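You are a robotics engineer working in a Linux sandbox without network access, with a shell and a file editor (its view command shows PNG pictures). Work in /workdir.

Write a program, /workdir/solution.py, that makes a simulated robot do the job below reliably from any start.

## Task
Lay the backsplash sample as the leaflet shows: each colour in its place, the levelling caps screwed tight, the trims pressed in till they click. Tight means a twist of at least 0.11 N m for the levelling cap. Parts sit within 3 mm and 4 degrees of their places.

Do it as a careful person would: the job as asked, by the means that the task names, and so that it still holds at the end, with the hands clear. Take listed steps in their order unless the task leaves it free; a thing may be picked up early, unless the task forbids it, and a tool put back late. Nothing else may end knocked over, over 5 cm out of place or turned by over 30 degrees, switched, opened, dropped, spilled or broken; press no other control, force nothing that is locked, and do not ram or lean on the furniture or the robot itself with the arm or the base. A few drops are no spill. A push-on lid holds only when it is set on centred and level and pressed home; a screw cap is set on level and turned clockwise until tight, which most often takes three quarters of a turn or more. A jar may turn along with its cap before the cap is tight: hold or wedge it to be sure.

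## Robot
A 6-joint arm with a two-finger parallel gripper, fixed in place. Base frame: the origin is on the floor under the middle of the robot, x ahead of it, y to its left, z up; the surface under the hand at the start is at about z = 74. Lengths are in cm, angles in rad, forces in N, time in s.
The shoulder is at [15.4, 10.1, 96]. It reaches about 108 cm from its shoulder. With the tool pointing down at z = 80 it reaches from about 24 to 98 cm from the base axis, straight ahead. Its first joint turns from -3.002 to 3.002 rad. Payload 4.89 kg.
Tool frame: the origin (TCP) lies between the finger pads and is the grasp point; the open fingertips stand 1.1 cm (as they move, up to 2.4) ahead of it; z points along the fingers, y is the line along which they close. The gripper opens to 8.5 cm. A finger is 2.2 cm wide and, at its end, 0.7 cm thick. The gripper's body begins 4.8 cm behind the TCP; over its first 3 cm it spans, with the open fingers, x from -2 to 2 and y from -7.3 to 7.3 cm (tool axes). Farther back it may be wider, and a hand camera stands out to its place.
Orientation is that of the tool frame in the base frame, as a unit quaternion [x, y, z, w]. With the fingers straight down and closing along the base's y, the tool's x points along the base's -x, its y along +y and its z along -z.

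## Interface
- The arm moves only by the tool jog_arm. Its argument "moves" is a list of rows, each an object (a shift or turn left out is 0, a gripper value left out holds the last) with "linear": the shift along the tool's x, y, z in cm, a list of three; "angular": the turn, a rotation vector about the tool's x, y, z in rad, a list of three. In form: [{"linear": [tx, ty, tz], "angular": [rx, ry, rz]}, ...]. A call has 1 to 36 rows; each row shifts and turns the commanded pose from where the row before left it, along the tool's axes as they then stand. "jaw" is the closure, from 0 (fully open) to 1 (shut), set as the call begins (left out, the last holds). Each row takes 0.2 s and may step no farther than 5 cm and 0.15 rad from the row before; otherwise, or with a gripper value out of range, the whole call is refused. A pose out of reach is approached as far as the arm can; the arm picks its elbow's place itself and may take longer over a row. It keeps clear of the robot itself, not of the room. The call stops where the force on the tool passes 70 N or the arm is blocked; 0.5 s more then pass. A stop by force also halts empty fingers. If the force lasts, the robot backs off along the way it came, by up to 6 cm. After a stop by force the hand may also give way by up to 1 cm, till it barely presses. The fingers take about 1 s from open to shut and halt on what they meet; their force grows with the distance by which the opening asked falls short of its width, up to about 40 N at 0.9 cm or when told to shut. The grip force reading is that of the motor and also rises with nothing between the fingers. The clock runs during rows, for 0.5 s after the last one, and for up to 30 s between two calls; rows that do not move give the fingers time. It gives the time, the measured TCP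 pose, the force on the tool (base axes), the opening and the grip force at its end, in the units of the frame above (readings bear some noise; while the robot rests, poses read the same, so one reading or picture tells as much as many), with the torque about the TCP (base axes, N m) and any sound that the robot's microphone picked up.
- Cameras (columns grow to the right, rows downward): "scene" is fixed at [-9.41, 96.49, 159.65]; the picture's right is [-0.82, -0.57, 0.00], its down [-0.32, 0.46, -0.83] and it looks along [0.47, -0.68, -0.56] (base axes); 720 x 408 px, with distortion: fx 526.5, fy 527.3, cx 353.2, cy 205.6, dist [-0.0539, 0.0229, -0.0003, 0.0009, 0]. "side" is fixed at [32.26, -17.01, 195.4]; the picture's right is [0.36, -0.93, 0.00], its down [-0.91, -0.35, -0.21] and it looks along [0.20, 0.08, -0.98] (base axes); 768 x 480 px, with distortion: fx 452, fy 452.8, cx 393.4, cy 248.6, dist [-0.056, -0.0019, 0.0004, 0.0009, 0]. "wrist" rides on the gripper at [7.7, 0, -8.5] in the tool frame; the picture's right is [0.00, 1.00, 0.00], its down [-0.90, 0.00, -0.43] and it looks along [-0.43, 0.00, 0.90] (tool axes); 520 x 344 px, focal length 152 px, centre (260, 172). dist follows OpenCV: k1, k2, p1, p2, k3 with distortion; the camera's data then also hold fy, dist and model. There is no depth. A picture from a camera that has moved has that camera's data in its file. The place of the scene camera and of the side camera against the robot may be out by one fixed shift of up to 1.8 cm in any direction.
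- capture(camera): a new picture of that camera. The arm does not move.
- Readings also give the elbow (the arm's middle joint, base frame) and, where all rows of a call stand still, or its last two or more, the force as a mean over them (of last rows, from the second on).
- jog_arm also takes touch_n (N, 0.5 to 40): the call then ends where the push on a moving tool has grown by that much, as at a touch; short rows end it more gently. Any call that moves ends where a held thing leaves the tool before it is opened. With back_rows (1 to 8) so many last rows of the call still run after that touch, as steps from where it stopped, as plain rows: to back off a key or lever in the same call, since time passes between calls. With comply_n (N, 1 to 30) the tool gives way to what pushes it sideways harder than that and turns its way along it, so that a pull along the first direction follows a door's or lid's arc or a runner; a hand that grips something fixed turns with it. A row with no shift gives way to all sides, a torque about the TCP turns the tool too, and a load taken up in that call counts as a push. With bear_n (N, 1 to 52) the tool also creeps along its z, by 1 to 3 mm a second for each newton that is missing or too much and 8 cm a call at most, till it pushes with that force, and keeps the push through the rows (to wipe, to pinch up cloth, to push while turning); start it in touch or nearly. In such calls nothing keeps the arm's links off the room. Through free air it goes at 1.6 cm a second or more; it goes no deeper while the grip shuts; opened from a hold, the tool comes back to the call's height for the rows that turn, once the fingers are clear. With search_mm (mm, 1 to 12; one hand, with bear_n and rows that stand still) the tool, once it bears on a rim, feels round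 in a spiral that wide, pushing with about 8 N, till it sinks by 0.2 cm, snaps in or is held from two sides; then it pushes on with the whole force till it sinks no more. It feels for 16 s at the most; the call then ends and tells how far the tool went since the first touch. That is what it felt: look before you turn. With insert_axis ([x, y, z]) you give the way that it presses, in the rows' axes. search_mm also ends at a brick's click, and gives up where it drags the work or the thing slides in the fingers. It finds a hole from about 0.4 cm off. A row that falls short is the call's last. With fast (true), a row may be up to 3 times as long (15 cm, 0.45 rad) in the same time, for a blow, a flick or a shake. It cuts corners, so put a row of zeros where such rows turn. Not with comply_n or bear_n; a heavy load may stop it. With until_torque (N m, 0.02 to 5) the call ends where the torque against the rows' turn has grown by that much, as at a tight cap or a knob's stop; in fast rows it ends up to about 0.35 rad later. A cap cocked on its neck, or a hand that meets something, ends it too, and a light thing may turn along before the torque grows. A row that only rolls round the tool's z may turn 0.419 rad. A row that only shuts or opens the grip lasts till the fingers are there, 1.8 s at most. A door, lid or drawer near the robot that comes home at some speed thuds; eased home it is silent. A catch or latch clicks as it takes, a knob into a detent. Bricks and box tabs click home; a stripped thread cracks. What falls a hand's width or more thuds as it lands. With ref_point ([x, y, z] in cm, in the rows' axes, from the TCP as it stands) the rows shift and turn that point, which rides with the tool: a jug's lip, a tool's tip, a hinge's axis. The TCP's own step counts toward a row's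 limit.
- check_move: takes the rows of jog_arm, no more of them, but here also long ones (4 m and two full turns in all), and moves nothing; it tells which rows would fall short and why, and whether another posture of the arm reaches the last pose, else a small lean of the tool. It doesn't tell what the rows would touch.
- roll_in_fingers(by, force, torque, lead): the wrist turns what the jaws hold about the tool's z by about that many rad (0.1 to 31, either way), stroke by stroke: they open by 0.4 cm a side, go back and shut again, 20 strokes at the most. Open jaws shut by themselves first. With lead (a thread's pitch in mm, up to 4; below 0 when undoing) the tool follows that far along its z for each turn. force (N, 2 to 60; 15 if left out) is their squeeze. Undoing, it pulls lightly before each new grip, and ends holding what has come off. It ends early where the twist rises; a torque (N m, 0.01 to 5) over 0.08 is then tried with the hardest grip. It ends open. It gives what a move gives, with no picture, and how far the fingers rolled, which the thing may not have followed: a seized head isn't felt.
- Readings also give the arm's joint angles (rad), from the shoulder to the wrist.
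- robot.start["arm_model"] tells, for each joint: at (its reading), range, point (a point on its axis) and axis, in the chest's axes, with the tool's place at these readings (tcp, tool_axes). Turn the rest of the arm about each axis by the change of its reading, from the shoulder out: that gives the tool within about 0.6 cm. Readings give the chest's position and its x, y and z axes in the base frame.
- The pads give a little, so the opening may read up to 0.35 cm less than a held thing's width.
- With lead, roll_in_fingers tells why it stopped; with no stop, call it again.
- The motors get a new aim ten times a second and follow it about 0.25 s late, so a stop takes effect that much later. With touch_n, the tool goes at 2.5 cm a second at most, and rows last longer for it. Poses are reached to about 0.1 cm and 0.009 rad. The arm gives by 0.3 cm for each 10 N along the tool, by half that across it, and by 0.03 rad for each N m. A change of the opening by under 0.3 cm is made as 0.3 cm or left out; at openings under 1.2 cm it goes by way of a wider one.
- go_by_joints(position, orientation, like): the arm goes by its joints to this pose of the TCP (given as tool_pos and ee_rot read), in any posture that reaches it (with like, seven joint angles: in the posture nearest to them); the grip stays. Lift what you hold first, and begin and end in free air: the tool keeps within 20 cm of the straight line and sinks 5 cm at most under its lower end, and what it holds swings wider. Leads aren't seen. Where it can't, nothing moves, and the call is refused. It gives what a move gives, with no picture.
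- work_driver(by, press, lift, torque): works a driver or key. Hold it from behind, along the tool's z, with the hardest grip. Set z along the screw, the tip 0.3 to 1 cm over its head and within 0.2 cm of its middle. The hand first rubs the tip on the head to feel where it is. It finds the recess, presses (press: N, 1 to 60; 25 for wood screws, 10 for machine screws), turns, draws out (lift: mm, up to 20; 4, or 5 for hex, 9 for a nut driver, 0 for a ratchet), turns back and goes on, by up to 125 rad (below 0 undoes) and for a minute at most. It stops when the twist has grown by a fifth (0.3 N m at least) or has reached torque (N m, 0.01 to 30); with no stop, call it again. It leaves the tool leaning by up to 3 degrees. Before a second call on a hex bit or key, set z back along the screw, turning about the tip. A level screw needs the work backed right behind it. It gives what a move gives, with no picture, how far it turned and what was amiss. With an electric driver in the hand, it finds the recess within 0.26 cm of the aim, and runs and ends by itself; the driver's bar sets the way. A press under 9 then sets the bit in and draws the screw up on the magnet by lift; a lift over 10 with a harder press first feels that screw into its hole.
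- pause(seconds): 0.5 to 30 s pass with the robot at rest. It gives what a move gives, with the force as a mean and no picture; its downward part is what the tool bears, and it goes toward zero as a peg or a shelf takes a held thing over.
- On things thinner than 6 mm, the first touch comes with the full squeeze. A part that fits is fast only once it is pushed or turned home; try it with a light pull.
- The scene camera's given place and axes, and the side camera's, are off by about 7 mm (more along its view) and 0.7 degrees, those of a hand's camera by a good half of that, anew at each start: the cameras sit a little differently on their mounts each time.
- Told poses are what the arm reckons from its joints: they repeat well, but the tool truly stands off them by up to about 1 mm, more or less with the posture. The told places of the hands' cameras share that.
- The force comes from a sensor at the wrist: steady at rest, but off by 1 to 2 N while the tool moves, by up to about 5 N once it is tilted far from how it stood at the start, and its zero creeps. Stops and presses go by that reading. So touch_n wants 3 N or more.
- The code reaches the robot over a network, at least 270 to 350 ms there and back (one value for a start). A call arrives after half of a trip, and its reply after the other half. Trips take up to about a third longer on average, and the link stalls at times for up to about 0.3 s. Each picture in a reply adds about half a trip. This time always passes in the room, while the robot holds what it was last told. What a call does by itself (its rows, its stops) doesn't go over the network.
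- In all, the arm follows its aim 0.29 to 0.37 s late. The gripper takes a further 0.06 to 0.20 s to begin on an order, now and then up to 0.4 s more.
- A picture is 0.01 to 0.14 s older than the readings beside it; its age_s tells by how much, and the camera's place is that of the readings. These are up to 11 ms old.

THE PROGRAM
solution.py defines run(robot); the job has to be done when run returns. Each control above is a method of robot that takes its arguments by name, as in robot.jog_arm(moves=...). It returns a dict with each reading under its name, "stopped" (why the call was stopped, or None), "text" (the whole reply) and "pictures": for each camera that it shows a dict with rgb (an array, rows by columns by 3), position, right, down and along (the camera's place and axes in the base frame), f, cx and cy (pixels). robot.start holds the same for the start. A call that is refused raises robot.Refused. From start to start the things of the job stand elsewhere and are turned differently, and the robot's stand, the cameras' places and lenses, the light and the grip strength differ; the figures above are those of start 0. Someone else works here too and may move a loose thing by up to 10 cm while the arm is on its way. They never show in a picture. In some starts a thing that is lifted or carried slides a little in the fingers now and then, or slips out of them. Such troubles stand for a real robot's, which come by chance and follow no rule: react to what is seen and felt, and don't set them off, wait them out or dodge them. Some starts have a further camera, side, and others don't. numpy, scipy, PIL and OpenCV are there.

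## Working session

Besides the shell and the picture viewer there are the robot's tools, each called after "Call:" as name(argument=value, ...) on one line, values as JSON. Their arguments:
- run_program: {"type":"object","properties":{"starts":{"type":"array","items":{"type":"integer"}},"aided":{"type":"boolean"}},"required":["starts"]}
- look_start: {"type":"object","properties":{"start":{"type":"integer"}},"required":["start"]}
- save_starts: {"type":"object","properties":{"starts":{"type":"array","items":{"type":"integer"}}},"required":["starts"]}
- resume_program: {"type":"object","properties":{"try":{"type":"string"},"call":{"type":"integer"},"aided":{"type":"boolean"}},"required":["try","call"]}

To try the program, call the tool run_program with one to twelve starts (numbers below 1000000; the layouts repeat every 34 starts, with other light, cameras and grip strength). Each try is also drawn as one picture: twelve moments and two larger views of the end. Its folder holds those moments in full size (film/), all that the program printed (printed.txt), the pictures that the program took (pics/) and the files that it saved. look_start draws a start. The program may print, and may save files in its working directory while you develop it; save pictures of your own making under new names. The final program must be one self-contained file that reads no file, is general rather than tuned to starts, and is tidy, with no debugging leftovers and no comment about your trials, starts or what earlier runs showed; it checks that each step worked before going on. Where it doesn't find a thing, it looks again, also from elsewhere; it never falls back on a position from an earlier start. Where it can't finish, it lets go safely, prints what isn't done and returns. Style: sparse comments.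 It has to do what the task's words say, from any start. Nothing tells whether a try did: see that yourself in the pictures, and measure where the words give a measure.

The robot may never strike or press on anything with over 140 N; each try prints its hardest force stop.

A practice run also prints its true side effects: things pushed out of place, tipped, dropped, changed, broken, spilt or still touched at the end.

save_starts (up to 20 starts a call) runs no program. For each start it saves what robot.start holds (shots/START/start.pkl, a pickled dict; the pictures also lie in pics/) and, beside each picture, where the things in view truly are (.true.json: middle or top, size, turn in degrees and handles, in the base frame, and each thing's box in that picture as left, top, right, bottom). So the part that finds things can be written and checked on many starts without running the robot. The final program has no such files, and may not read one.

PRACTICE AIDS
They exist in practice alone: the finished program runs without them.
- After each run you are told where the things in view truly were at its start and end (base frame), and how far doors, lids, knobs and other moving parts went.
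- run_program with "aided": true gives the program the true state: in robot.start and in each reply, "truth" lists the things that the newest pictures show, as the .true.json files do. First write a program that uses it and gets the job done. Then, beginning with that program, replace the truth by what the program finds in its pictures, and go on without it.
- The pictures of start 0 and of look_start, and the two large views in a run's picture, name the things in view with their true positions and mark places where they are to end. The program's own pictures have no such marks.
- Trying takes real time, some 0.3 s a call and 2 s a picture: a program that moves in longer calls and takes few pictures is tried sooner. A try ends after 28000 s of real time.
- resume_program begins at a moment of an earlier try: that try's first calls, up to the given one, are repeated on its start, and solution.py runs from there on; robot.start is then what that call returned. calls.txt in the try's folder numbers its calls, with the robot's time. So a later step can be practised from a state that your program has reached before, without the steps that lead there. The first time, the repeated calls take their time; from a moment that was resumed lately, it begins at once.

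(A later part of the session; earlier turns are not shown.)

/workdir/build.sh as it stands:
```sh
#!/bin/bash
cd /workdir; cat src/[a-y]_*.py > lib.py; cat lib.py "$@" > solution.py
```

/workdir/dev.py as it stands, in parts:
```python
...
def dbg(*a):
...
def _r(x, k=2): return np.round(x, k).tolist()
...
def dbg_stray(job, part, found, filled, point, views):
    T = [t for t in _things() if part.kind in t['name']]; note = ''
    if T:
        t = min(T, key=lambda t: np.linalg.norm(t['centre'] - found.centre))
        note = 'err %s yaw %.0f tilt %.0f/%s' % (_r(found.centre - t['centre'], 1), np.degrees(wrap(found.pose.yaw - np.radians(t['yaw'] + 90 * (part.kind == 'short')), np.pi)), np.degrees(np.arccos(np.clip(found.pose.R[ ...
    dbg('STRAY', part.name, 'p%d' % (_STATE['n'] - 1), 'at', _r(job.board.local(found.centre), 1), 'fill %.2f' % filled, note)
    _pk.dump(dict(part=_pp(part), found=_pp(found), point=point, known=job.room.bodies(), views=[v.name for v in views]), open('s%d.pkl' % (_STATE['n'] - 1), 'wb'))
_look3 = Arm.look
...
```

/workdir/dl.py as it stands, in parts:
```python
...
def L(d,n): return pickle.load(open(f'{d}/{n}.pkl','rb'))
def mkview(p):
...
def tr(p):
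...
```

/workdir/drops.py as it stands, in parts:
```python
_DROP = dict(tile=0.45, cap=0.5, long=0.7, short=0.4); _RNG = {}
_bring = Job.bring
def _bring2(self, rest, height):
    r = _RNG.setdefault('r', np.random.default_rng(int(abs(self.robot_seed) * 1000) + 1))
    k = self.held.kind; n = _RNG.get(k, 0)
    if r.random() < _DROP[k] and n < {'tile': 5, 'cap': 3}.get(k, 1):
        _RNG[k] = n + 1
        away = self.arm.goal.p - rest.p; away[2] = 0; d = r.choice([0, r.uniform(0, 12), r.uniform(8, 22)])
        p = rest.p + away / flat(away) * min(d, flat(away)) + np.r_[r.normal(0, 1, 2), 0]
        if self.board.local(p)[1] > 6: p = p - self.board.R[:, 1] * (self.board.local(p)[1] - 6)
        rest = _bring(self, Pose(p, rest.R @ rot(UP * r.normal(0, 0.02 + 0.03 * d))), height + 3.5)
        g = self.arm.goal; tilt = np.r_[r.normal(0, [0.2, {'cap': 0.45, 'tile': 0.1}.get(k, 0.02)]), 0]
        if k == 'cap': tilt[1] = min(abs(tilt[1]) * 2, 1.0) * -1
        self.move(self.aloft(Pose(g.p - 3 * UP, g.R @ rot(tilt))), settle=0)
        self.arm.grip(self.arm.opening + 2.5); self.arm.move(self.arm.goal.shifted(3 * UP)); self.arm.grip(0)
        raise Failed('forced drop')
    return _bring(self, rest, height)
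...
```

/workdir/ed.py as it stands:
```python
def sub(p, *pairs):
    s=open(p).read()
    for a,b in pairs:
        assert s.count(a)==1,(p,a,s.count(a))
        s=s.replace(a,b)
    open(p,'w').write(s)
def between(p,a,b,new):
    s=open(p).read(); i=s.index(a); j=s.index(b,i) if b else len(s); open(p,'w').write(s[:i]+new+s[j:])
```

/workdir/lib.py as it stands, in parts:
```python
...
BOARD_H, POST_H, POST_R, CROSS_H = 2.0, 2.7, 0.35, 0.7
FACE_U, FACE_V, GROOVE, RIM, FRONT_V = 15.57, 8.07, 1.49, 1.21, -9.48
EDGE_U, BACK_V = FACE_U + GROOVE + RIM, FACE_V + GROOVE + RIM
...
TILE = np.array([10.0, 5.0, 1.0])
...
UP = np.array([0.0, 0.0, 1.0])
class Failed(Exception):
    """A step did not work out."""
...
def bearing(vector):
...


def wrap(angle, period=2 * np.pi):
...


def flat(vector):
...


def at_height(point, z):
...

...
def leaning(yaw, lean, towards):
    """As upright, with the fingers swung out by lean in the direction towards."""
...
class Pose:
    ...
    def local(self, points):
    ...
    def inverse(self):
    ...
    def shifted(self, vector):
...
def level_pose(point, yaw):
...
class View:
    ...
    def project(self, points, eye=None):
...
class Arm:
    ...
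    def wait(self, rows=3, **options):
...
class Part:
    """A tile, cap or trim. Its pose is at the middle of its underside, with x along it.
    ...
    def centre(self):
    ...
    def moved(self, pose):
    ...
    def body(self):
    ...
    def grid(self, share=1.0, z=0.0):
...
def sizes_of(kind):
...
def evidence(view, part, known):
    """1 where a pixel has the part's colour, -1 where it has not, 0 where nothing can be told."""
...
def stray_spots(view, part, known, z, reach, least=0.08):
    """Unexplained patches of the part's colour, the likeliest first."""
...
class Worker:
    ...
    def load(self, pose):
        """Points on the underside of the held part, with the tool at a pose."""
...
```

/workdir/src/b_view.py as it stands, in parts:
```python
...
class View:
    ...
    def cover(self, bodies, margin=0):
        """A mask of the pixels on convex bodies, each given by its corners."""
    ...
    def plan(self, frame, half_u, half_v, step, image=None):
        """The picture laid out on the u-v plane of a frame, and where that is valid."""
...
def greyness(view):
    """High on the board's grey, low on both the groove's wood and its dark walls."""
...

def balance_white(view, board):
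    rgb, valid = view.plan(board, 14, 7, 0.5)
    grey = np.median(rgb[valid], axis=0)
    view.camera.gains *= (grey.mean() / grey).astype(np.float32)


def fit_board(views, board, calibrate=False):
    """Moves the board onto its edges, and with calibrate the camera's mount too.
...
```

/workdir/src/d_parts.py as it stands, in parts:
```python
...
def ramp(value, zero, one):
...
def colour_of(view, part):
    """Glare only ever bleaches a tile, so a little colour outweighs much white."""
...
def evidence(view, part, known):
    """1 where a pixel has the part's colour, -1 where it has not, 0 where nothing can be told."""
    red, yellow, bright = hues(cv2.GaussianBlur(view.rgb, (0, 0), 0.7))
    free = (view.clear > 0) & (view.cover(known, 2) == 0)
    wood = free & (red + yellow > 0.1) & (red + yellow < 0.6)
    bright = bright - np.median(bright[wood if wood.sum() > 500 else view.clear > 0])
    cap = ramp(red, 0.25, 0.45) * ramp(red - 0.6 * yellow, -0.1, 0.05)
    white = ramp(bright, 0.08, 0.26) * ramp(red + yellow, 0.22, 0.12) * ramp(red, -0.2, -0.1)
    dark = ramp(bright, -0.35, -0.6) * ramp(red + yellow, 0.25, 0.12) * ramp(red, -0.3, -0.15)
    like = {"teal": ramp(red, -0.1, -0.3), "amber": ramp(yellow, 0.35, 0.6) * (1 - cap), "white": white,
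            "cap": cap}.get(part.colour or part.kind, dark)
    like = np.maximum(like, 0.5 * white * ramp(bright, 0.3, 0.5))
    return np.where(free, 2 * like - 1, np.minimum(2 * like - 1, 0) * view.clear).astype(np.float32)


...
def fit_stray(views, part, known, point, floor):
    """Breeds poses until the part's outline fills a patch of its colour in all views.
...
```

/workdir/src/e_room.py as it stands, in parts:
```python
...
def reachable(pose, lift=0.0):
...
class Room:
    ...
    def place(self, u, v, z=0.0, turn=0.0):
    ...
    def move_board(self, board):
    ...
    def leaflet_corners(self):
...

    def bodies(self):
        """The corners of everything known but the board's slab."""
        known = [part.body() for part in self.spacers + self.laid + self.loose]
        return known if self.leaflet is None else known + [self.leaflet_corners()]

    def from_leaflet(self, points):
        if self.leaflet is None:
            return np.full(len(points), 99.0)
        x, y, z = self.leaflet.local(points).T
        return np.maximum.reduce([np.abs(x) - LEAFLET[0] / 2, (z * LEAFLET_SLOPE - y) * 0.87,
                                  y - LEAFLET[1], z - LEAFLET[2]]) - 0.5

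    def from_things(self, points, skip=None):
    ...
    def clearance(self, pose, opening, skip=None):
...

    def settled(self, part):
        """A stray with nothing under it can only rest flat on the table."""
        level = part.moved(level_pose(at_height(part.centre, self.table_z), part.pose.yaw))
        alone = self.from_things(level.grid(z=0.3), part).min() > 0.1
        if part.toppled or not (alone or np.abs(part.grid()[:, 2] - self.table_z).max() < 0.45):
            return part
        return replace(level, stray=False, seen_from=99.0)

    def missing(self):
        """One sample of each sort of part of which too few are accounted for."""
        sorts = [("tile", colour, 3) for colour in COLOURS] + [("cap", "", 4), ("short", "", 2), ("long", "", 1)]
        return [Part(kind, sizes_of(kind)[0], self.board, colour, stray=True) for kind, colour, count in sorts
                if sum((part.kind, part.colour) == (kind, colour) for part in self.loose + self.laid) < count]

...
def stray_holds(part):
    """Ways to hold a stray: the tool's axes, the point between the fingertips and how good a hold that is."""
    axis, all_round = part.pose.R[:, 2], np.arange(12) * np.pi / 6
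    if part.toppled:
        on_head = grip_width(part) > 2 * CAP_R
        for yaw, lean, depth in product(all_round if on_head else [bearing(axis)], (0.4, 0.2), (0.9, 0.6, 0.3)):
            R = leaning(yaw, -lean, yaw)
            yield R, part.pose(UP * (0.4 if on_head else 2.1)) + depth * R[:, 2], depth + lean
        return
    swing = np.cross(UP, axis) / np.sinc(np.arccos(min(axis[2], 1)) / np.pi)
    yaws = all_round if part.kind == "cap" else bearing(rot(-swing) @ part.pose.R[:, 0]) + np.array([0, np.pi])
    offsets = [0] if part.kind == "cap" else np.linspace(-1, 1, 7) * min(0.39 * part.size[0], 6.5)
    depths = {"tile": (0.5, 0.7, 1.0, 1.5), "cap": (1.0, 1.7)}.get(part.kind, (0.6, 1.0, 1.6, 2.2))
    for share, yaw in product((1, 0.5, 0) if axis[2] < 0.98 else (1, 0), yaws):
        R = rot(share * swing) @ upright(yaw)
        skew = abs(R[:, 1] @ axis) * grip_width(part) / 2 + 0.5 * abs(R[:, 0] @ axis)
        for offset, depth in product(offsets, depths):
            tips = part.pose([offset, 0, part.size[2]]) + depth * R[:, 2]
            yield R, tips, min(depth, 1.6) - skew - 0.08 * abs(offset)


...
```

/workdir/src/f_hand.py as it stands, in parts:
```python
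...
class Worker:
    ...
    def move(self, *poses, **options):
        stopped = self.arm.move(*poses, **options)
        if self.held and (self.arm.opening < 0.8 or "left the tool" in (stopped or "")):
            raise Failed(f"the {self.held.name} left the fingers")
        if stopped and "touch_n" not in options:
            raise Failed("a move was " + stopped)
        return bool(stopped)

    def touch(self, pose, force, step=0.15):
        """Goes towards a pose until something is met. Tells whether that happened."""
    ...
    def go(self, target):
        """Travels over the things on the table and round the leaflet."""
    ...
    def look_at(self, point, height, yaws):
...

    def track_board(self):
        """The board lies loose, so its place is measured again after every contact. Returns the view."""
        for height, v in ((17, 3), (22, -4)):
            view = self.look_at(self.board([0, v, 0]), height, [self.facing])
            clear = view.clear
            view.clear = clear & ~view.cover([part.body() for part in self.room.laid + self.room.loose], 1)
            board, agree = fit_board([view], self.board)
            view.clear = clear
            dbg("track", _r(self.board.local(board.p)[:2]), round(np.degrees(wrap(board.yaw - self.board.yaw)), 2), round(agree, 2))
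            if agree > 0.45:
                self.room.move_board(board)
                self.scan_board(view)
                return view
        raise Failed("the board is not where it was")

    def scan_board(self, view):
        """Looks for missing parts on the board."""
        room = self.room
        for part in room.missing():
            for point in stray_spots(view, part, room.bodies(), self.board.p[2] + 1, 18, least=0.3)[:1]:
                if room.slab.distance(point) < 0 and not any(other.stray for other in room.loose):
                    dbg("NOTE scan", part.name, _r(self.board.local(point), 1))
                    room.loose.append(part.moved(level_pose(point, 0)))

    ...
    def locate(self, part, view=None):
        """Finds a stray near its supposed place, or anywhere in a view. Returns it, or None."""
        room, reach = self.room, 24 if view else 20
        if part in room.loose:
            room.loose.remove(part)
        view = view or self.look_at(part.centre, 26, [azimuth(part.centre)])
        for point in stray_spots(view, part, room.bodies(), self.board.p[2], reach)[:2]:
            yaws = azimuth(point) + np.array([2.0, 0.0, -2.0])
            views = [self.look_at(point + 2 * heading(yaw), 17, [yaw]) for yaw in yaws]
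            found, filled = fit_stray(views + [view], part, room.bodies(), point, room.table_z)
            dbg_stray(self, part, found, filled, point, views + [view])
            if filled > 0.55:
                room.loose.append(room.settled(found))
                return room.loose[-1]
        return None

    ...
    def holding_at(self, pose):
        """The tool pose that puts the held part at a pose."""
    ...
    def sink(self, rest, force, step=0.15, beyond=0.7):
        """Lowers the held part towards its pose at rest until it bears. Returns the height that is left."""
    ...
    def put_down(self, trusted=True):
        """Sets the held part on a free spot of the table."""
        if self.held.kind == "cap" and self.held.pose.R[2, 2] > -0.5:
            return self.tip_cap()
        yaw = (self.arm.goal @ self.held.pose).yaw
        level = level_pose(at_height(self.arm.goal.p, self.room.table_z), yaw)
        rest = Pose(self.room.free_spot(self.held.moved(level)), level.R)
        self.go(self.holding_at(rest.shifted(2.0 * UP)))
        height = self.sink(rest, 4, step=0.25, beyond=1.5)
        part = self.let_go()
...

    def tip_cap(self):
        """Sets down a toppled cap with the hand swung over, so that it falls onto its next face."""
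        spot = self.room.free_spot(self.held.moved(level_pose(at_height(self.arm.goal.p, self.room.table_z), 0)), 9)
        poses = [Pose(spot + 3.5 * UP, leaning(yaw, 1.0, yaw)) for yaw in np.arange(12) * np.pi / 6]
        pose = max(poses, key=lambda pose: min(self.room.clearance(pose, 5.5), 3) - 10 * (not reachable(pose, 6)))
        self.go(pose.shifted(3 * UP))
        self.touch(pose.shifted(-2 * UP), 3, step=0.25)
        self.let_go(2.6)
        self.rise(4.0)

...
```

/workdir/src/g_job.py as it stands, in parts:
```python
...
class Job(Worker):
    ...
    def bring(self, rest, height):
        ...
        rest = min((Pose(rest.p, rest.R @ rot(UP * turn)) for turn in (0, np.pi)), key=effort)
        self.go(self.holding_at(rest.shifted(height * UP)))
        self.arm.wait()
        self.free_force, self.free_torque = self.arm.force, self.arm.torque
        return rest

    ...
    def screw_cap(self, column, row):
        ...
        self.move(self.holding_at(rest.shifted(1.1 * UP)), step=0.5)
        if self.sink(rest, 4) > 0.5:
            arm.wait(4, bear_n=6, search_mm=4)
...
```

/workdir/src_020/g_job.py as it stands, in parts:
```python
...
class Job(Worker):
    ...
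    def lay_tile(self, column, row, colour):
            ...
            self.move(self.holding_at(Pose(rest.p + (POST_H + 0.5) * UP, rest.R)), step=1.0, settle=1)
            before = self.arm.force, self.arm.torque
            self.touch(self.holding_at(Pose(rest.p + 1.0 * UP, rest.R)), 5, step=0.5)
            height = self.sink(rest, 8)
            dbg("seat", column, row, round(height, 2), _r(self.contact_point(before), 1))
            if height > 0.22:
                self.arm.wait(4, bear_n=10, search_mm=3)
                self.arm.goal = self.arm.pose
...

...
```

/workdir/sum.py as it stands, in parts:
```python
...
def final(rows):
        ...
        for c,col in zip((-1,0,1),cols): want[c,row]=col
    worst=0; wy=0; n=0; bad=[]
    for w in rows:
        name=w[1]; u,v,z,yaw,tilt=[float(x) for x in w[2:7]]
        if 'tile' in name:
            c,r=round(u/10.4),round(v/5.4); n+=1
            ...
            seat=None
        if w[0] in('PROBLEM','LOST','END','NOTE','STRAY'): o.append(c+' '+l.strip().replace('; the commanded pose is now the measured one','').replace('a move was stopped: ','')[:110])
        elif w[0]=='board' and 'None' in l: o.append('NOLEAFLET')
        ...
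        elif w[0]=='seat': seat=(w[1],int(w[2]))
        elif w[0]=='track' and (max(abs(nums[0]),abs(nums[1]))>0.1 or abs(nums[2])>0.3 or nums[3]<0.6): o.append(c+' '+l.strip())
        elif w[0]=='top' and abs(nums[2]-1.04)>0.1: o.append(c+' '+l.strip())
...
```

```bash
cd /workdir && awk '/ c545 /,/ c556 /' runs/023_start21/log.txt | cut -c1-190; echo; awk '/ c657 /,/ c666 /' runs/023_start2/log.txt | cut -c1-170; python - <<'E'
from dl import *
for d in ('runs/023_start21','runs/023_start18','runs/022_start0','runs/022_start1','runs/022_start33'):
  print(d)
  for n in sorted(int(os.path.basename(f)[1:-4]) for f in glob.glob(d+'/p*.pkl')):
    p=L(d,'p%d'%n); v,b=mkview(p)
    if b is None: continue
    caps=[b.local(t['centre']) for t in tr(p) if 'cap' in t['name'] and t['centre'][2]>77]
    if '21' in d:
        if 88<n<104: print(n,p['who'][2],np.round(caps,1).tolist(),[np.round(b.local(t['centre']),1).tolist() for t in tr(p) if 'tile' in t['name'] and flat(b.local(t['centre']))<4])
    elif len(caps)==4 and p['who'][2]!='track_board': print(n,np.round(np.mean(caps,0)[:2],2).tolist(),end='')
  print()
E
```

```text
  c545 t1315 touch<pick p [92.09, -20.19, 77.2] y-0.390 F [0.3, -0.2, 0.3] T [0.03, 0.05, 0.03] op 4.48/0  
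  c546 t1316 grip<pick p [92.09, -20.19, 77.21] y-0.390 F [0.1, -0.2, 0.6] T [0.02, 0.03, 0.03] op 2.43/35  
  c547 t1318 rise<pick p [92.07, -20.18, 80.23] y-0.390 F [0.1, -0.2, -0.1] T [0.02, 0.02, 0.01] op 2.43/35  
  c548 t1324 go<bring p [65.49, 14.86, 82.86] y1.574 F [2.8, -11.4, 3.5] T [-0.16, -0.04, 0.04] op 2.43/35  
  c549 t1326 bring<_bring2 p [65.5, 14.87, 82.84] y1.574 F [3.0, -11.3, 2.8] T [-0.15, -0.08, 0.04] op 2.43/34  
  c550 PIC p97 _look4<check_hold
hold cap  [-0.04, -0.03, 0.0] [0.0, 0.001, -0.0] 0.74
  c551 t1328 screw_cap<_run_code p [65.56, 14.9, 82.46] y1.574 F [6.8, -10.5, 4.1] T [-0.16, -0.03, -0.01] op 2.43/35  
  c552 t1330 touch<sink p [65.54, 14.88, 81.65] y1.578 F [1.1, -2.3, 0.2] T [0.01, 0.05, 0.03] op 2.43/34 stopped in row 8: the force on the tool changed by as much a 
  c553 t1338 screw_cap<_run_code p [65.69, 14.19, 80.18] y1.596 F [0.4, 0.0, 0.4] T [0.04, 0.03, 0.03] op 2.43/35 stopped in row 4: it sank and bears again, or is held from t 
searched -0.97 stopped in row 4: it sank and bears again, or is held from two sides; the commanded pose is now the measured one
cap on -0.97
PROBLEM screw_cap the cap does not sit on its post
  c554 t1340 recover<_run_code p [65.7, 14.17, 80.18] y1.596 F [0.3, -0.4, 0.4] T [0.06, 0.05, 0.02] op 2.43/35  
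  c555 t1342 rise<recover p [65.67, 14.19, 81.22] y1.596 F [0.3, -0.4, -0.6] T [0.06, 0.06, 0.0] op 2.43/34  
  c556 t1345 go<put_down p [80.66, 24.98, 79.09] y1.596 F [-0.1, -0.3, -0.5] T [0.05, -0.01, 0.02] op 2.43/35  

  c657 t1689 grip<pick p [31.27, 36.51, 91.0] y-0.992 F [1.8, -1.3, -0.4] T [0.17, 0.26, -0.02] op 5.33/0  
  c658 t1692 go<pick p [31.9, 36.25, 79.97] y-0.631 F [2.6, -1.6, 0.0] T [0.18, 0.33, 0.04] op 5.33/0  
  c659 t1696 touch<pick p [30.87, 36.98, 77.03] y-0.631 F [2.6, -1.4, -0.5] T [0.18, 0.37, 0.05] op 5.33/0  
  c660 t1698 grip<pick p [30.87, 37.0, 77.07] y-0.623 F [2.7, -1.9, 1.4] T [0.27, 0.37, 0.02] op 2.66/40  
  c661 t1700 touch<pick p [30.83, 36.96, 78.02] y-0.622 F [2.2, -1.7, -1.0] T [0.22, 0.34, 0.0] op 2.66/41  
  c662 t1702 rise<pick p [30.84, 36.95, 80.98] y-0.622 F [2.6, -1.6, -1.3] T [0.22, 0.38, 0.01] op 2.66/40  
  c663 t1707 go<tip_cap p [20.93, 37.89, 80.43] y0.000 F [0.4, -0.3, 0.3] T [0.07, 0.13, -0.09] op 2.66/41  
  c664 t1711 touch<tip_cap p [21.01, 37.91, 77.43] y0.000 F [0.8, -0.3, 0.9] T [0.1, 0.11, -0.07] op 2.66/41 stopped in row 14: the force on the tool changed by as much  
  c665 t1713 grip<let_go p [21.01, 37.91, 77.43] y0.000 F [0.7, -0.3, 0.3] T [0.07, 0.14, -0.09] op 5.25/0  
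  c666 t1715 rise<let_go p [20.99, 37.91, 79.93] y0.000 F [0.4, -0.3, -0.6] T [0.06, 0.01, -0.11] op 5.25/0  
runs/023_start21
89 locate [[-5.6, 5.9, 2.3]] [[-0.1, -0.0, 0.5]]
90 measure [[-5.6, 5.9, 2.3]] [[-0.1, -0.0, 0.5]]
91 track_board [[-5.6, 5.9, 2.3], [12.9, -0.4, 2.3]] [[-0.1, -0.0, 0.5]]
92 locate [[-5.6, 5.9, 2.3], [12.9, -0.4, 2.3]] [[-0.1, -0.0, 0.5]]
93 measure [[-5.6, 5.9, 2.3], [12.9, -0.4, 2.3]] [[-0.1, -0.0, 0.5]]
94 track_board [[-5.6, 5.9, 2.3], [12.9, -0.4, 2.3], [-4.7, 2.8, 3.3]] [[-0.1, -0.0, 0.5]]
95 locate [[-5.6, 5.9, 2.3], [12.9, -0.4, 2.3], [-4.7, 2.8, 3.3]] [[-0.1, -0.0, 0.5]]
96 measure [[-5.6, 5.9, 2.3], [12.9, -0.4, 2.3], [-4.7, 2.8, 3.3]] [[-0.1, -0.0, 0.5]]
97 screw_cap [[-4.9, 2.9, 5.0], [-8.0, 5.0, 2.3], [10.8, -0.6, 2.3], [-7.6, 1.7, 3.3]] [[-2.3, -0.7, 0.5]]
98 track_board [[-8.0, 5.0, 2.3], [10.8, -0.6, 2.3], [-7.6, 1.7, 3.2]] [[-2.3, -0.7, 0.5]]
99 track_board [[-8.0, 5.0, 2.3], [10.8, -0.6, 2.3], [-7.6, 1.7, 3.2]] [[-2.3, -0.7, 0.5]]
100 track_board [[-8.0, 5.0, 2.3], [10.8, -0.6, 2.3], [-7.6, 1.7, 3.2]] [[-2.3, -0.7, 0.5]]
101 track_board [[-8.0, 5.0, 2.3], [10.8, -0.6, 2.3], [-7.6, 1.7, 3.2]] [[-2.3, -0.7, 0.5]]
102 track_board [[-8.0, 5.0, 2.3], [10.8, -0.6, 2.3], [-7.6, 1.7, 3.2]] [[-2.3, -0.7, 0.5]]
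103 track_board [[-8.0, 5.0, 2.3], [10.8, -0.6, 2.3], [-7.6, 1.7, 3.2]] [[-2.3, -0.7, 0.5]]

runs/023_start18
99 [0.08, -0.0]101 [0.04, -0.02]103 [0.06, -0.02]104 [0.06, -0.02]105 [0.06, -0.02]106 [0.06, -0.02]107 [0.06, -0.02]108 [0.06, -0.02]110 [0.04, -0.02]111 [0.04, -0.02]113 [-0.02, -0.04]114 [-0.02, -0.04]116 [0.09, -0.03]117 [0.09, -0.03]120 [0.22, 0.01]
runs/022_start0
63 [0.05, -0.06]65 [0.01, -0.1]66 [0.01, -0.1]67 [0.01, -0.1]68 [0.01, -0.1]69 [0.01, -0.1]70 [0.01, -0.1]71 [0.01, -0.1]72 [0.01, -0.1]73 [0.01, -0.1]74 [0.01, -0.1]75 [0.01, -0.1]76 [0.01, -0.1]77 [0.01, -0.1]78 [0.01, -0.1]79 [0.01, -0.1]80 [0.01, -0.1]81 [0.01, -0.1]82 [0.01, -0.1]83 [0.01, -0.1]84 [0.01, -0.1]85 [0.01, -0.1]87 [0.02, -0.1]89 [0.08, -0.09]
runs/022_start1
82 [-0.12, -0.06]84 [-0.07, 0.01]85 [-0.07, 0.01]86 [-0.07, 0.01]87 [-0.07, 0.01]88 [-0.07, 0.01]89 [-0.07, 0.01]90 [-0.07, 0.01]91 [-0.07, 0.01]92 [-0.07, 0.01]93 [-0.07, 0.01]94 [-0.07, 0.01]95 [-0.07, 0.01]96 [-0.07, 0.01]97 [-0.07, 0.01]98 [-0.07, 0.01]99 [-0.07, 0.01]100 [-0.07, 0.01]102 [-0.06, -0.01]103 [-0.06, -0.01]105 [-0.07, -0.03]106 [-0.07, -0.03]108 [-0.03, -0.03]109 [-0.03, -0.03]111 [-0.04, -0.03]112 [-0.04, -0.03]113 [-0.04, -0.03]114 [-0.04, -0.03]115 [-0.04, -0.03]116 [-0.04, -0.03]
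runs/022_start33
59 [-0.07, -0.05]61 [-0.03, -0.04]62 [-0.03, -0.04]63 [-0.03, -0.04]64 [-0.03, -0.04]65 [-0.03, -0.04]66 [-0.03, -0.04]67 [-0.03, -0.04]68 [-0.03, -0.04]69 [-0.03, -0.04]70 [-0.03, -0.04]71 [-0.03, -0.04]72 [-0.03, -0.04]74 [-0.05, -0.03]75 [-0.05, -0.03]76 [-0.05, -0.03]77 [-0.05, -0.03]78 [-0.05, -0.03]79 [-0.05, -0.03]80 [-0.05, -0.03]82 [-0.05, -0.06]83 [-0.05, -0.06]85 [-0.06, -0.07]86 [-0.06, -0.07]88 [-0.04, -0.06]
```

```bash
cd /workdir && python - <<'E'
from ed import *
between('src/e_room.py','    def bodies(self):','    def from_leaflet(','''    def lookalikes(self, part):
        """The corners of the known things that could be taken for the part."""
        alike = [other for other in self.laid + self.loose if (other.colour, other.is_trim) == (part.colour, part.is_trim)]
        bodies = [other.body() for other in alike + self.spacers * (part.colour == "white")]
        return bodies if self.leaflet is None else bodies + [self.leaflet_corners()]

''')
between('src/e_room.py','    def settled(self','    def missing(','''    def settled(self, part):
        """Levels a stray that has a flat bed to itself: the table, the board or the tiles."""
        for z in () if part.toppled else self.table_z + np.array([0, BOARD_H, BOARD_H + TILE[2]]):
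            level = part.moved(level_pose(at_height(part.centre, z), part.pose.yaw))
            free = self.from_things(level.grid(0.9, 0.3), part).min() > 0.1
            if free and abs(level.centre[2] - part.centre[2]) < 0.8:
                if z == self.table_z:
                    return replace(level, stray=False, seen_from=99.0)
                if self.from_things(level.grid(0.5, -0.3), part).max() < 0.3:
                    return level
        return part

''')
sub('src/e_room.py',('''        for yaw, lean, depth in product(all_round if on_head else [bearing(axis)], (0.4, 0.2), (0.9, 0.6, 0.3)):
            R = leaning(yaw, -lean, yaw)
            yield R, part.pose(UP * (0.4 if on_head else 2.1)) + depth * R[:, 2], depth + lean
''','''        ways = [(yaw, lean, lean + 1.0) for yaw in (all_round if on_head else [bearing(-axis)]) for lean in (0.4, 0.2, 0)]
        ways += [(bearing(axis), lean, 0.3 - lean) for lean in (-0.9, -0.7) if not on_head]
        for (yaw, lean, swing), depth in product(ways, (0.9, 0.6, 0.3)):
            R = leaning(yaw, lean, yaw)
            yield R, part.pose(UP * (0.4 if on_head else 2.1)) + depth * R[:, 2], depth + 2 * swing
'''))
sub('src/b_view.py',('''def balance_white(''','''def refind_board(view, board):
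    """Matches the board's rim alone, as the rest may be covered, against the picture near a former place."""
    step = 0.25
    u, v = np.meshgrid(np.arange(-20, 20.1, step), np.arange(-12, 12.1, step))
    inside = np.minimum.reduce([EDGE_U - np.abs(u), BACK_V - v, v - FRONT_V])
    drawing = (np.sign(inside) * (np.abs(inside) < 1.0)).astype(np.float32)
    image, best = np.clip(greyness(view), 0, 1), (-np.inf, None)
    for yaw in board.yaw + np.radians(np.arange(-15, 15.1, 0.5)):
        frame = level_pose(board.p, yaw)
        grey, valid = view.plan(frame, 26, 18, step, image)
        grey = np.where(valid, grey - np.median(grey[valid]), 0).astype(np.float32)
        _, score, _, corner = cv2.minMaxLoc(cv2.matchTemplate(grey, drawing - drawing.mean(), cv2.TM_CCORR))
        if score > best[0]:
            best = (score, level_pose(frame([corner[0] * step - 6, corner[1] * step - 6, 0]), yaw))
    return best[1]


def balance_white('''))
between('src/f_hand.py','    def track_board(self):','    def scan_board(','''    def track_board(self):
        """The board lies loose, so its place is measured again after every contact. Returns the view."""
        room = self.room
        for height, v, turn in ((17, 3, 0), (22, -4, 0), (22, 0, 1.57)):
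            view = self.look_at(self.board([0, v, 0]), height, [self.facing + turn])
            clear, fits = view.clear, []
            for guess in (self.board, refind_board(view, self.board)):
                change = guess @ self.board.inverse()
                view.clear = clear & ~view.cover([change(part.body()) for part in room.laid + room.loose], 1)
                fits.append(fit_board([view], guess))
            view.clear = clear
            board, agree = fits[fits[1][1] > fits[0][1] + 0.1]
            dbg("track", _r(self.board.local(board.p)[:2]), round(np.degrees(wrap(board.yaw - self.board.yaw)), 2), round(fits[0][1], 2), round(fits[1][1], 2))
            if agree > 0.5:
                if flat(board.p - self.board.p) > 0.1 or abs(wrap(board.yaw - self.board.yaw)) > 0.004:
                    room.move_board(board)
                self.scan_board(view)
                return view
        raise Failed("the board is not where it was")

''')
sub('src/f_hand.py',
('stray_spots(view, part, room.bodies(), self.board.p[2] + 1, 18, least=0.3)','stray_spots(view, part, room.lookalikes(part), self.board.p[2] + 1, 20, least=0.3)'),
('stray_spots(view, part, room.bodies(), self.board.p[2], reach)','stray_spots(view, part, room.lookalikes(part), self.board.p[2], reach)'),
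('part, room.bodies(), point, room.table_z)','part, room.lookalikes(part), point, room.table_z)'),
('''        if self.held and (self.arm.opening < 0.8 or "left the tool" in (stopped or "")):
            raise Failed(f"the {self.held.name} left the fingers")
''','''        dropped = "left the tool" in (stopped or "")
        if self.held and (dropped or self.arm.opening < 0.8):
            raise Failed(f"the {self.held.name} left the fingers")
        if dropped:
            stopped = self.arm.move(poses[-1], **options)
'''),
('self.held.pose.R[2, 2] > -0.5:','self.held.pose.R[2, 2] > -0.97:'),
('''        poses = [Pose(spot + 3.5 * UP, leaning(yaw, 1.0, yaw)) for yaw in np.arange(12) * np.pi / 6]
        pose = max(poses, key=lambda pose: min(self.room.clearance(pose, 5.5), 3) - 10 * (not reachable(pose, 6)))
        self.go(pose.shifted(3 * UP))
        self.touch(pose.shifted(-2 * UP), 3, step=0.25)
''','''        tools = [leaning(yaw, lean, yaw) for yaw in np.arange(12) * np.pi / 6 for lean in (-1.0, -0.5, 0, 0.5)]
        poses = [Pose(spot + 3.5 * UP - R @ self.held.centre, R) for R in tools]
        pose = max(poses, key=lambda pose: 10 * (pose @ self.held.pose).R[2, 2] - 30 * (not reachable(pose, 6))
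                   + 3 * min(self.room.clearance(pose.shifted(-UP), 5.5), 1))
        self.go(pose.shifted(1.5 * UP))
        self.touch(pose.shifted(-2.5 * UP), 3, step=0.25)
'''),
('"""Sets down a toppled cap with the hand swung over, so that it falls onto its next face."""','"""Sets down a cap that is held askew, with the hand swung over to bring it as nearly upright as can be."""'))
sub('src/g_job.py',
('''        self.go(self.holding_at(rest.shifted(height * UP)))
        self.arm.wait()
''','''        before = self.arm.force
        self.go(self.holding_at(rest.shifted(height * UP)))
        self.arm.wait()
        if np.linalg.norm(self.arm.force - before) > 6:
            raise Failed(f"something is in the way of the {self.held.name}")
'''),
('if self.sink(rest, 4) > 0.5:','if 0.5 < self.sink(rest, 4) < 1.1:'))
sub('dev.py',('known=job.room.bodies()','known=job.room.lookalikes(part)'))
E
./build.sh dev.py drops.py; cat > k7.py <<'E'
from dl import *
ims=[]
for d,n in (('023_start21',95),('023_start21',94),('023_start9',94),('023_start2',111)):
    p=L('runs/'+d,'p%d'%n); v,b=mkview(p); part=Part('cap',sizes_of('cap')[0],b,'',stray=True)
    print(d,n,p['who'][2],[np.round(b.local(t['centre']),1).tolist() for t in tr(p) if 'cap' in t['name'] and t['centre'][2]>76],[np.round(b.local(q),1).tolist() for q in stray_spots(v,part,[],77,20,0.3)])
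    e=evidence(v,part,[]); ims.append(np.hstack([np.clip(v.rgb*130,0,255).astype(np.uint8),cv2.cvtColor(((e+1)*127).astype(np.uint8),cv2.COLOR_GRAY2RGB)])[20:260])
cv2.imwrite('v/s.png',np.vstack(ims)[...,::-1])
for n in (98,99,100):
    p=L('runs/023_start21','p%d'%n); v,b=mkview(p); t=time.time(); g=refind_board(v,b); f,a=fit_board([v],g); print(np.round(b.local(g.p),2),np.round(np.degrees(g.yaw-b.yaw),1),np.round(b.local(f.p),2),np.round(np.degrees(f.yaw-b.yaw),1),a,time.time()-t)
E
python k7.py
```

```text
023_start21 95 locate [[-5.6, 5.9, 2.3], [12.9, -0.4, 2.3], [-4.7, 2.8, 3.3]] [[-5.7, 5.2, 1.0], [13.1, 0.2, 1.0]]
023_start21 94 track_board [[-5.6, 5.9, 2.3], [12.9, -0.4, 2.3], [-4.7, 2.8, 3.3]] [[-6.0, 5.5, 1.0], [13.3, 0.2, 1.0]]
023_start9 94 tour [[5.3, 2.6, 2.3], [1.2, -0.6, 2.3], [-5.1, -2.8, 2.3], [-5.1, 2.6, 2.3]] [[0.9, -0.1, 1.0], [-5.5, 0.2, 1.0], [4.9, 2.9, 1.0]]
023_start2 111 measure [[3.4, 5.8, 2.3], [-3.6, 4.3, 2.3]] []
[-2.22 -0.85  0.  ] 2.5 [-2.23 -0.75  0.  ] 2.4 0.8642533936651584 0.2223491668701172
[-2.22 -0.85  0.  ] 2.5 [-2.21 -0.76  0.  ] 2.3 0.828125 0.21834969520568848
[-2.22 -0.85  0.  ] 2.5 [-2.24 -0.76  0.  ] 2.4 0.8778280542986425 0.22425580024719238
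```

View /workdir/v/s.png

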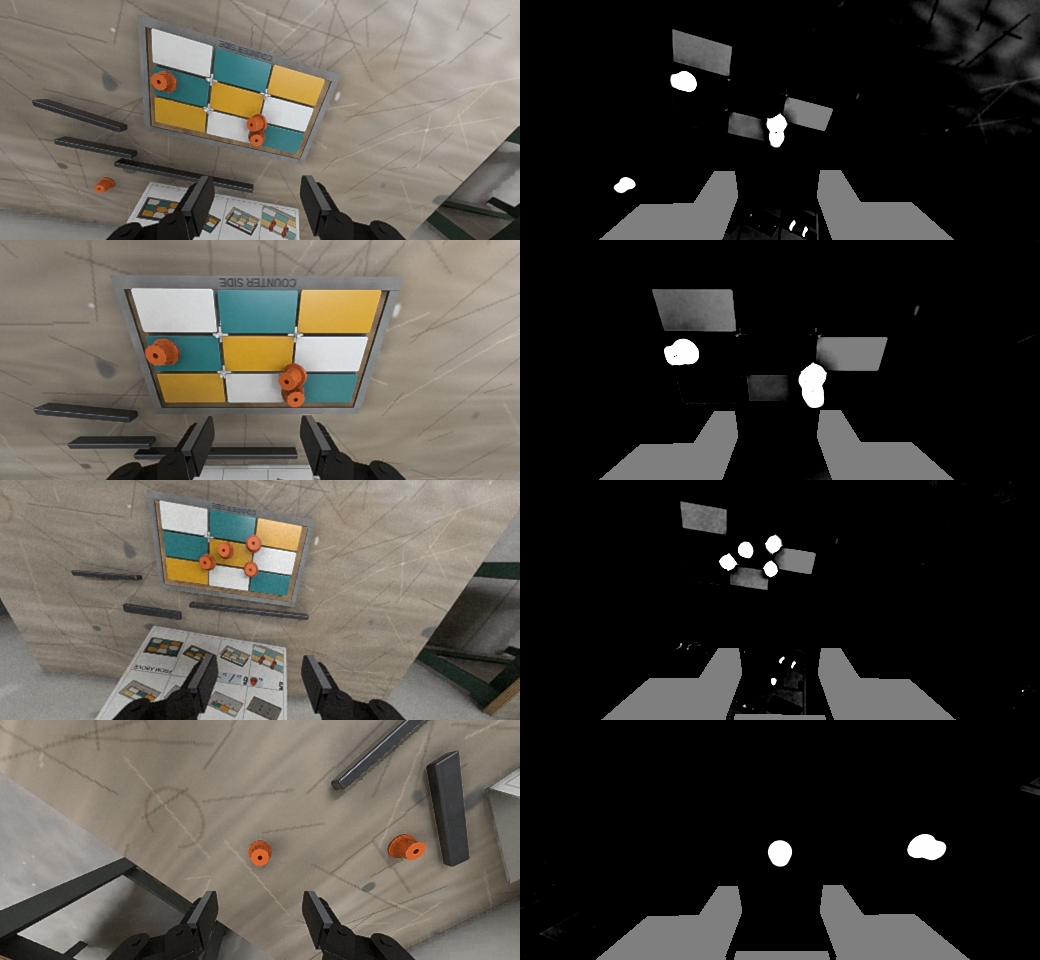

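```bash
cd /workdir && cat > k8.py <<'E'
from dl import *
ims=[]
for d,n in [a.split(':') for a in sys.argv[1:]]:
    s=L('runs/'+d,'s'+n); k,size,p,R,col=s['found']; part=Part(k,size,Pose(p,R),col); row=[]
    for name in s['views'][:3:2]:
        v,b=mkview(L('runs/'+d,name)); e=evidence(v,part,[]); c=v.project(part.centre).astype(int)
        a=np.clip(v.rgb*130,0,255).astype(np.uint8).copy(); g=cv2.cvtColor(((e+1)*127).astype(np.uint8),cv2.COLOR_GRAY2RGB)
        cv2.polylines(g,[cv2.convexHull(v.project(part.body()).round().astype(np.int32))],True,(255,0,255))
        for im in (a,g): row.append(cv2.resize(cv2.copyMakeBorder(im,80,80,80,80,0)[c[1]+20:c[1]+140,c[0]+5:c[0]+155],None,fx=2,fy=2,interpolation=cv2.INTER_CUBIC))
    ims.append(np.hstack(row))
cv2.imwrite('v/s.png',np.vstack(ims)[...,::-1])
E
python k8.py 023_start2:63 023_start2:96 023_start9:21 023_start18:106 022_start0:71
```

```text
(no output)
```

View /workdir/v/s.png

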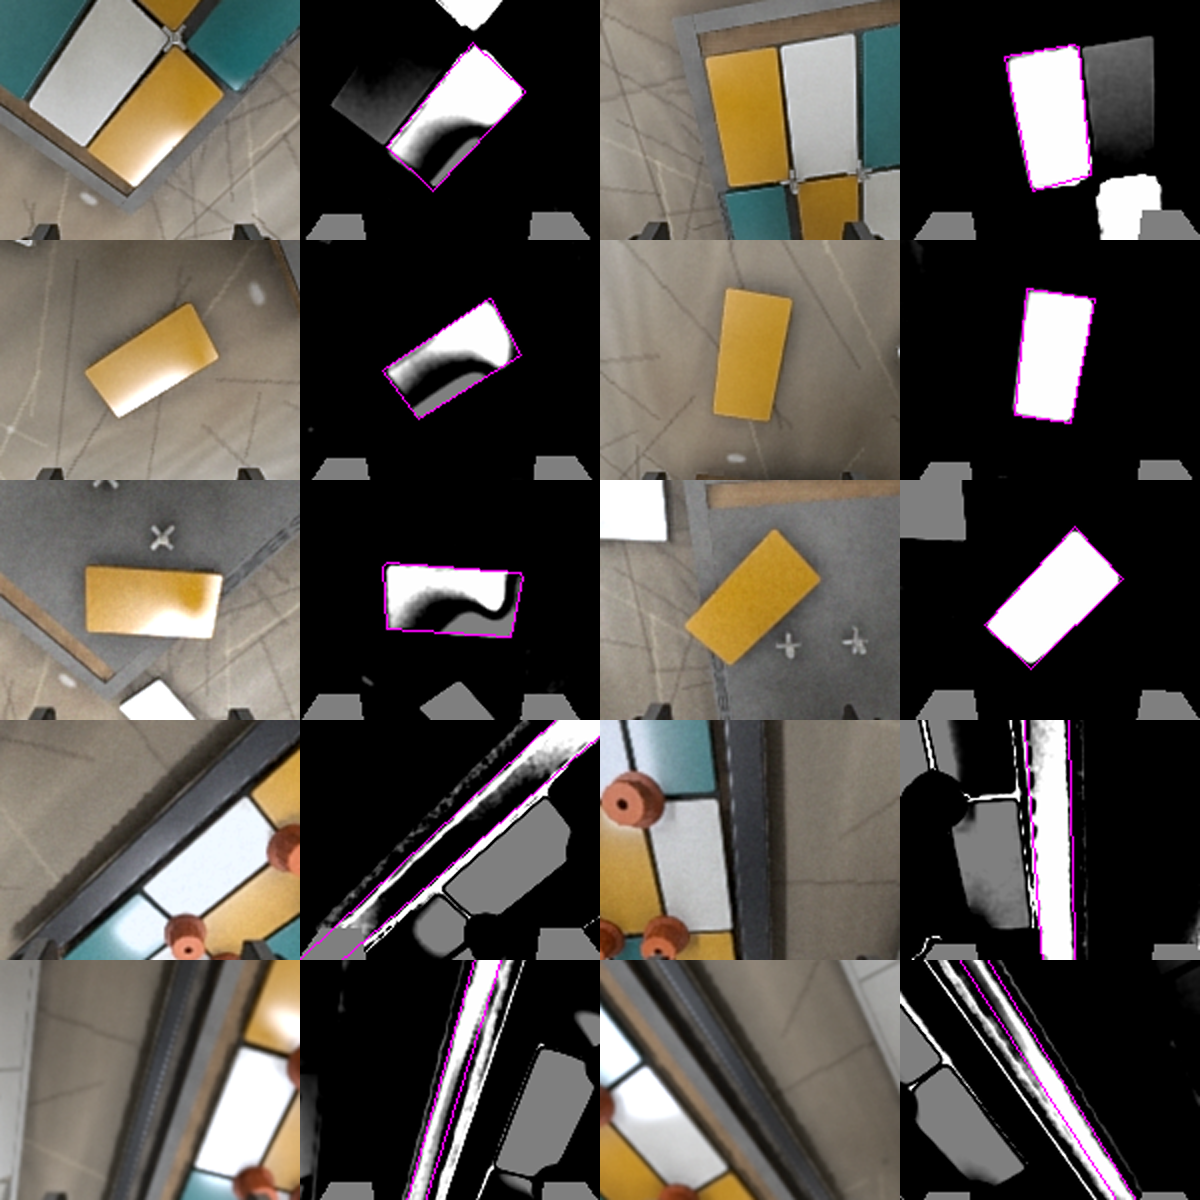

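```bash
cd /workdir && python - <<'E'
from ed import *
sub('src/d_parts.py',
('''    dark = ramp(bright, -0.35, -0.6) * ramp(red + yellow, 0.25, 0.12) * ramp(red, -0.3, -0.15)
    like =''','''    dark = np.maximum(ramp(bright, -0.35, -0.6) * ramp(red + yellow, 0.25, 0.12),
                      ramp(bright, 0.1, -0.1) * ramp(red + yellow, 0.0, -0.1)) * ramp(red, -0.3, -0.15)
    like ='''),
('''    like = np.maximum(like, 0.5 * white * ramp(bright, 0.3, 0.5))
''','''    if part.colour in ("teal", "amber"):
        like = np.maximum(like, 0.5 * ramp(bright, 0.1, 0.3))
'''))
E
./build.sh dev.py drops.py; cat > k9.py <<'E'
from dl import *
from multiprocessing import Pool
def one(f):
    s=pickle.load(open(f,'rb')); d=os.path.dirname(f); k,size,p,R,col=s['part']; part=Part(k,size,Pose(p,R),col)
    P=[L(d,n) for n in s['views']]; V=[mkview(p)[0] for p in P]; b=mkview(P[0])[1]
    T=[t for t in tr(P[2]) if k in t['name']]
    t=min(T,key=lambda t:np.linalg.norm(t['centre']-s['point']))
    known=[kb for kb in s['known'] if len(kb)==6 or (k=='tile' and len(kb)==8 and 9<np.ptp(kb,axis=0).max()<12 and colour_of(V[3],Part('tile',TILE,level_pose(kb.mean(0)-0.5*UP,b.yaw)))==col)] if int(d[5:8])<24 else s['known']
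    t0=time.time(); F,fill=fit_stray(V,part,known,s['point'],b.p[2]-2)
    return '%s %s %s fill %.2f err %s yaw %.0f tilt %.0f/%s %s %.0fs'%(f[5:],col,k,fill,np.round(F.centre-t['centre'],1).tolist(),np.degrees(wrap(F.pose.yaw-np.radians(t['yaw']+90*(k=='short')),np.pi))*(k!='cap'),np.degrees(np.arccos(np.clip(F.pose.R[2,2],-1,1))),t.get('tilt',0),'lying'*int(F.lying),time.time()-t0)
if __name__=='__main__':
    fs=[f for f in sorted(glob.glob('runs/%s_*/s*.pkl'%sys.argv[1])) if len(sys.argv)<3 or any(w in str(pickle.load(open(f,'rb'))['part'][::4]) for w in sys.argv[2:])]
    with Pool(2) as P: print('\n'.join(P.map(one,fs)))
E
python k9.py '02[23]' amber long short cap
```

```text
022_start0/s71.pkl  long fill 0.65 err [-0.3, -0.8, 0.7] yaw -0 tilt 5/0 lying 3s
022_start0/s78.pkl  long fill 0.89 err [0.1, -0.1, 0.2] yaw -1 tilt 12/0  3s
022_start0/s85.pkl  long fill 0.93 err [0.1, -0.3, 0.3] yaw -0 tilt 2/0  3s
022_start1/s114.pkl  short fill 0.75 err [0.2, -0.2, 0.3] yaw 0 tilt 4/0  3s
022_start1/s90.pkl  long fill 0.92 err [0.1, 0.1, 0.4] yaw -1 tilt 3/0  3s
022_start1/s97.pkl  long fill 0.90 err [0.2, 0.1, 0.5] yaw -0 tilt 1/0  3s
022_start33/s70.pkl  long fill 0.92 err [0.2, 0.0, 0.4] yaw -1 tilt 1/0  3s
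022_start33/s77.pkl  long fill 0.91 err [0.2, 0.3, 0.5] yaw -1 tilt 1/0  3s
023_start18/s106.pkl  long fill 0.95 err [0.1, 0.3, 0.1] yaw -0 tilt 22/90 lying 3s
023_start18/s21.pkl amber tile fill 0.98 err [0.1, -0.0, 0.0] yaw 0 tilt 7/5  3s
023_start18/s27.pkl amber tile fill 0.97 err [0.0, 0.0, 0.0] yaw 0 tilt 3/0  3s
023_start18/s94.pkl  cap fill 0.86 err [0.1, -0.0, 0.1] yaw 0 tilt 2/0  3s
023_start2/s117.pkl  cap fill 0.91 err [0.1, -0.0, 0.0] yaw 0 tilt 1/0  3s
023_start2/s123.pkl  cap fill 0.81 err [0.0, -0.0, 0.1] yaw 0 tilt 96/104  3s
023_start2/s128.pkl  cap fill 0.81 err [0.1, -0.1, -0.0] yaw 0 tilt 103/104  3s
023_start2/s133.pkl  cap fill 0.72 err [0.2, -0.1, 0.2] yaw -0 tilt 94/104  3s
023_start2/s137.pkl  cap fill 0.67 err [-0.1, 0.0, 0.2] yaw -0 tilt 92/104  3s
023_start2/s141.pkl  cap fill 0.80 err [-0.0, -0.1, 0.1] yaw -0 tilt 100/104  3s
023_start2/s145.pkl  cap fill 0.89 err [0.1, 0.0, 0.1] yaw 0 tilt 1/0  3s
023_start2/s152.pkl  cap fill 0.92 err [0.1, -0.1, 0.1] yaw -0 tilt 2/0  3s
023_start2/s187.pkl  cap fill 0.80 err [0.2, -0.0, -0.3] yaw -0 tilt 2/0  3s
023_start2/s63.pkl amber tile fill 0.97 err [0.2, -0.0, 0.2] yaw -0 tilt 2/0  3s
023_start2/s68.pkl amber tile fill 0.97 err [0.1, -0.1, 0.1] yaw 0 tilt 3/0  3s
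023_start2/s73.pkl amber tile fill 0.98 err [0.1, 0.1, 0.2] yaw 1 tilt 3/0  3s
023_start2/s78.pkl amber tile fill 0.97 err [0.1, 0.0, 0.2] yaw 1 tilt 4/0  3s
023_start2/s82.pkl amber tile fill 0.98 err [0.1, 0.1, -0.1] yaw -0 tilt 6/0  3s
023_start2/s86.pkl amber tile fill 0.97 err [0.2, 0.1, 0.0] yaw 1 tilt 5/0  3s
023_start2/s92.pkl amber tile fill 0.97 err [0.1, -0.0, -0.0] yaw 1 tilt 3/0  3s
023_start2/s96.pkl amber tile fill 0.98 err [0.1, 0.0, 0.2] yaw -1 tilt 3/0  3s
023_start21/s114.pkl  cap fill 0.93 err [0.1, -0.1, 0.1] yaw -0 tilt 2/0  3s
023_start9/s21.pkl amber tile fill 0.97 err [0.1, -0.0, 0.0] yaw -0 tilt 3/0  3s
023_start9/s27.pkl amber tile fill 0.97 err [0.0, -0.1, 0.0] yaw 1 tilt 3/0  3s
```

```bash
cd /workdir; sed -i "s/or nums\[3\]<0.6)/or max(nums[3:5])<0.6)/; s/abs(nums\[0\]),abs(nums\[1\]))>0.1 /abs(nums[0]),abs(nums[1]))>0.12 /" sum.py; python - <<'E'
from ed import *
sub('sum.py',("    worst=0; wy=0; n=0; bad=[]\n","""    worst=0; wy=0; n=0; bad=[]
    C=[[float(x) for x in w[2:4]] for w in rows if 'cap' in w[1]]
    du,dv=[sum(c[i] for c in C)/4 for i in (0,1)] if len(C)==4 else (0,0)
"""),("[float(x) for x in w[2:7]]\n","[float(x) for x in w[2:7]]; u-=du; v-=dv\n"),
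("o.append(c+' '+l.strip().replace('; the commanded","o.append(('\\n ' if w[0]=='PROBLEM' else '')+c+' '+l.strip().replace('; the commanded"))
sub('drops.py',("tile=0.45","tile=0.25"),("'tile': 5","'tile': 3"))
E
./build.sh dev.py drops.py && python -c "import solution"; rm -f log.txt; cp -r src src_024
```

```text
(no output)
```

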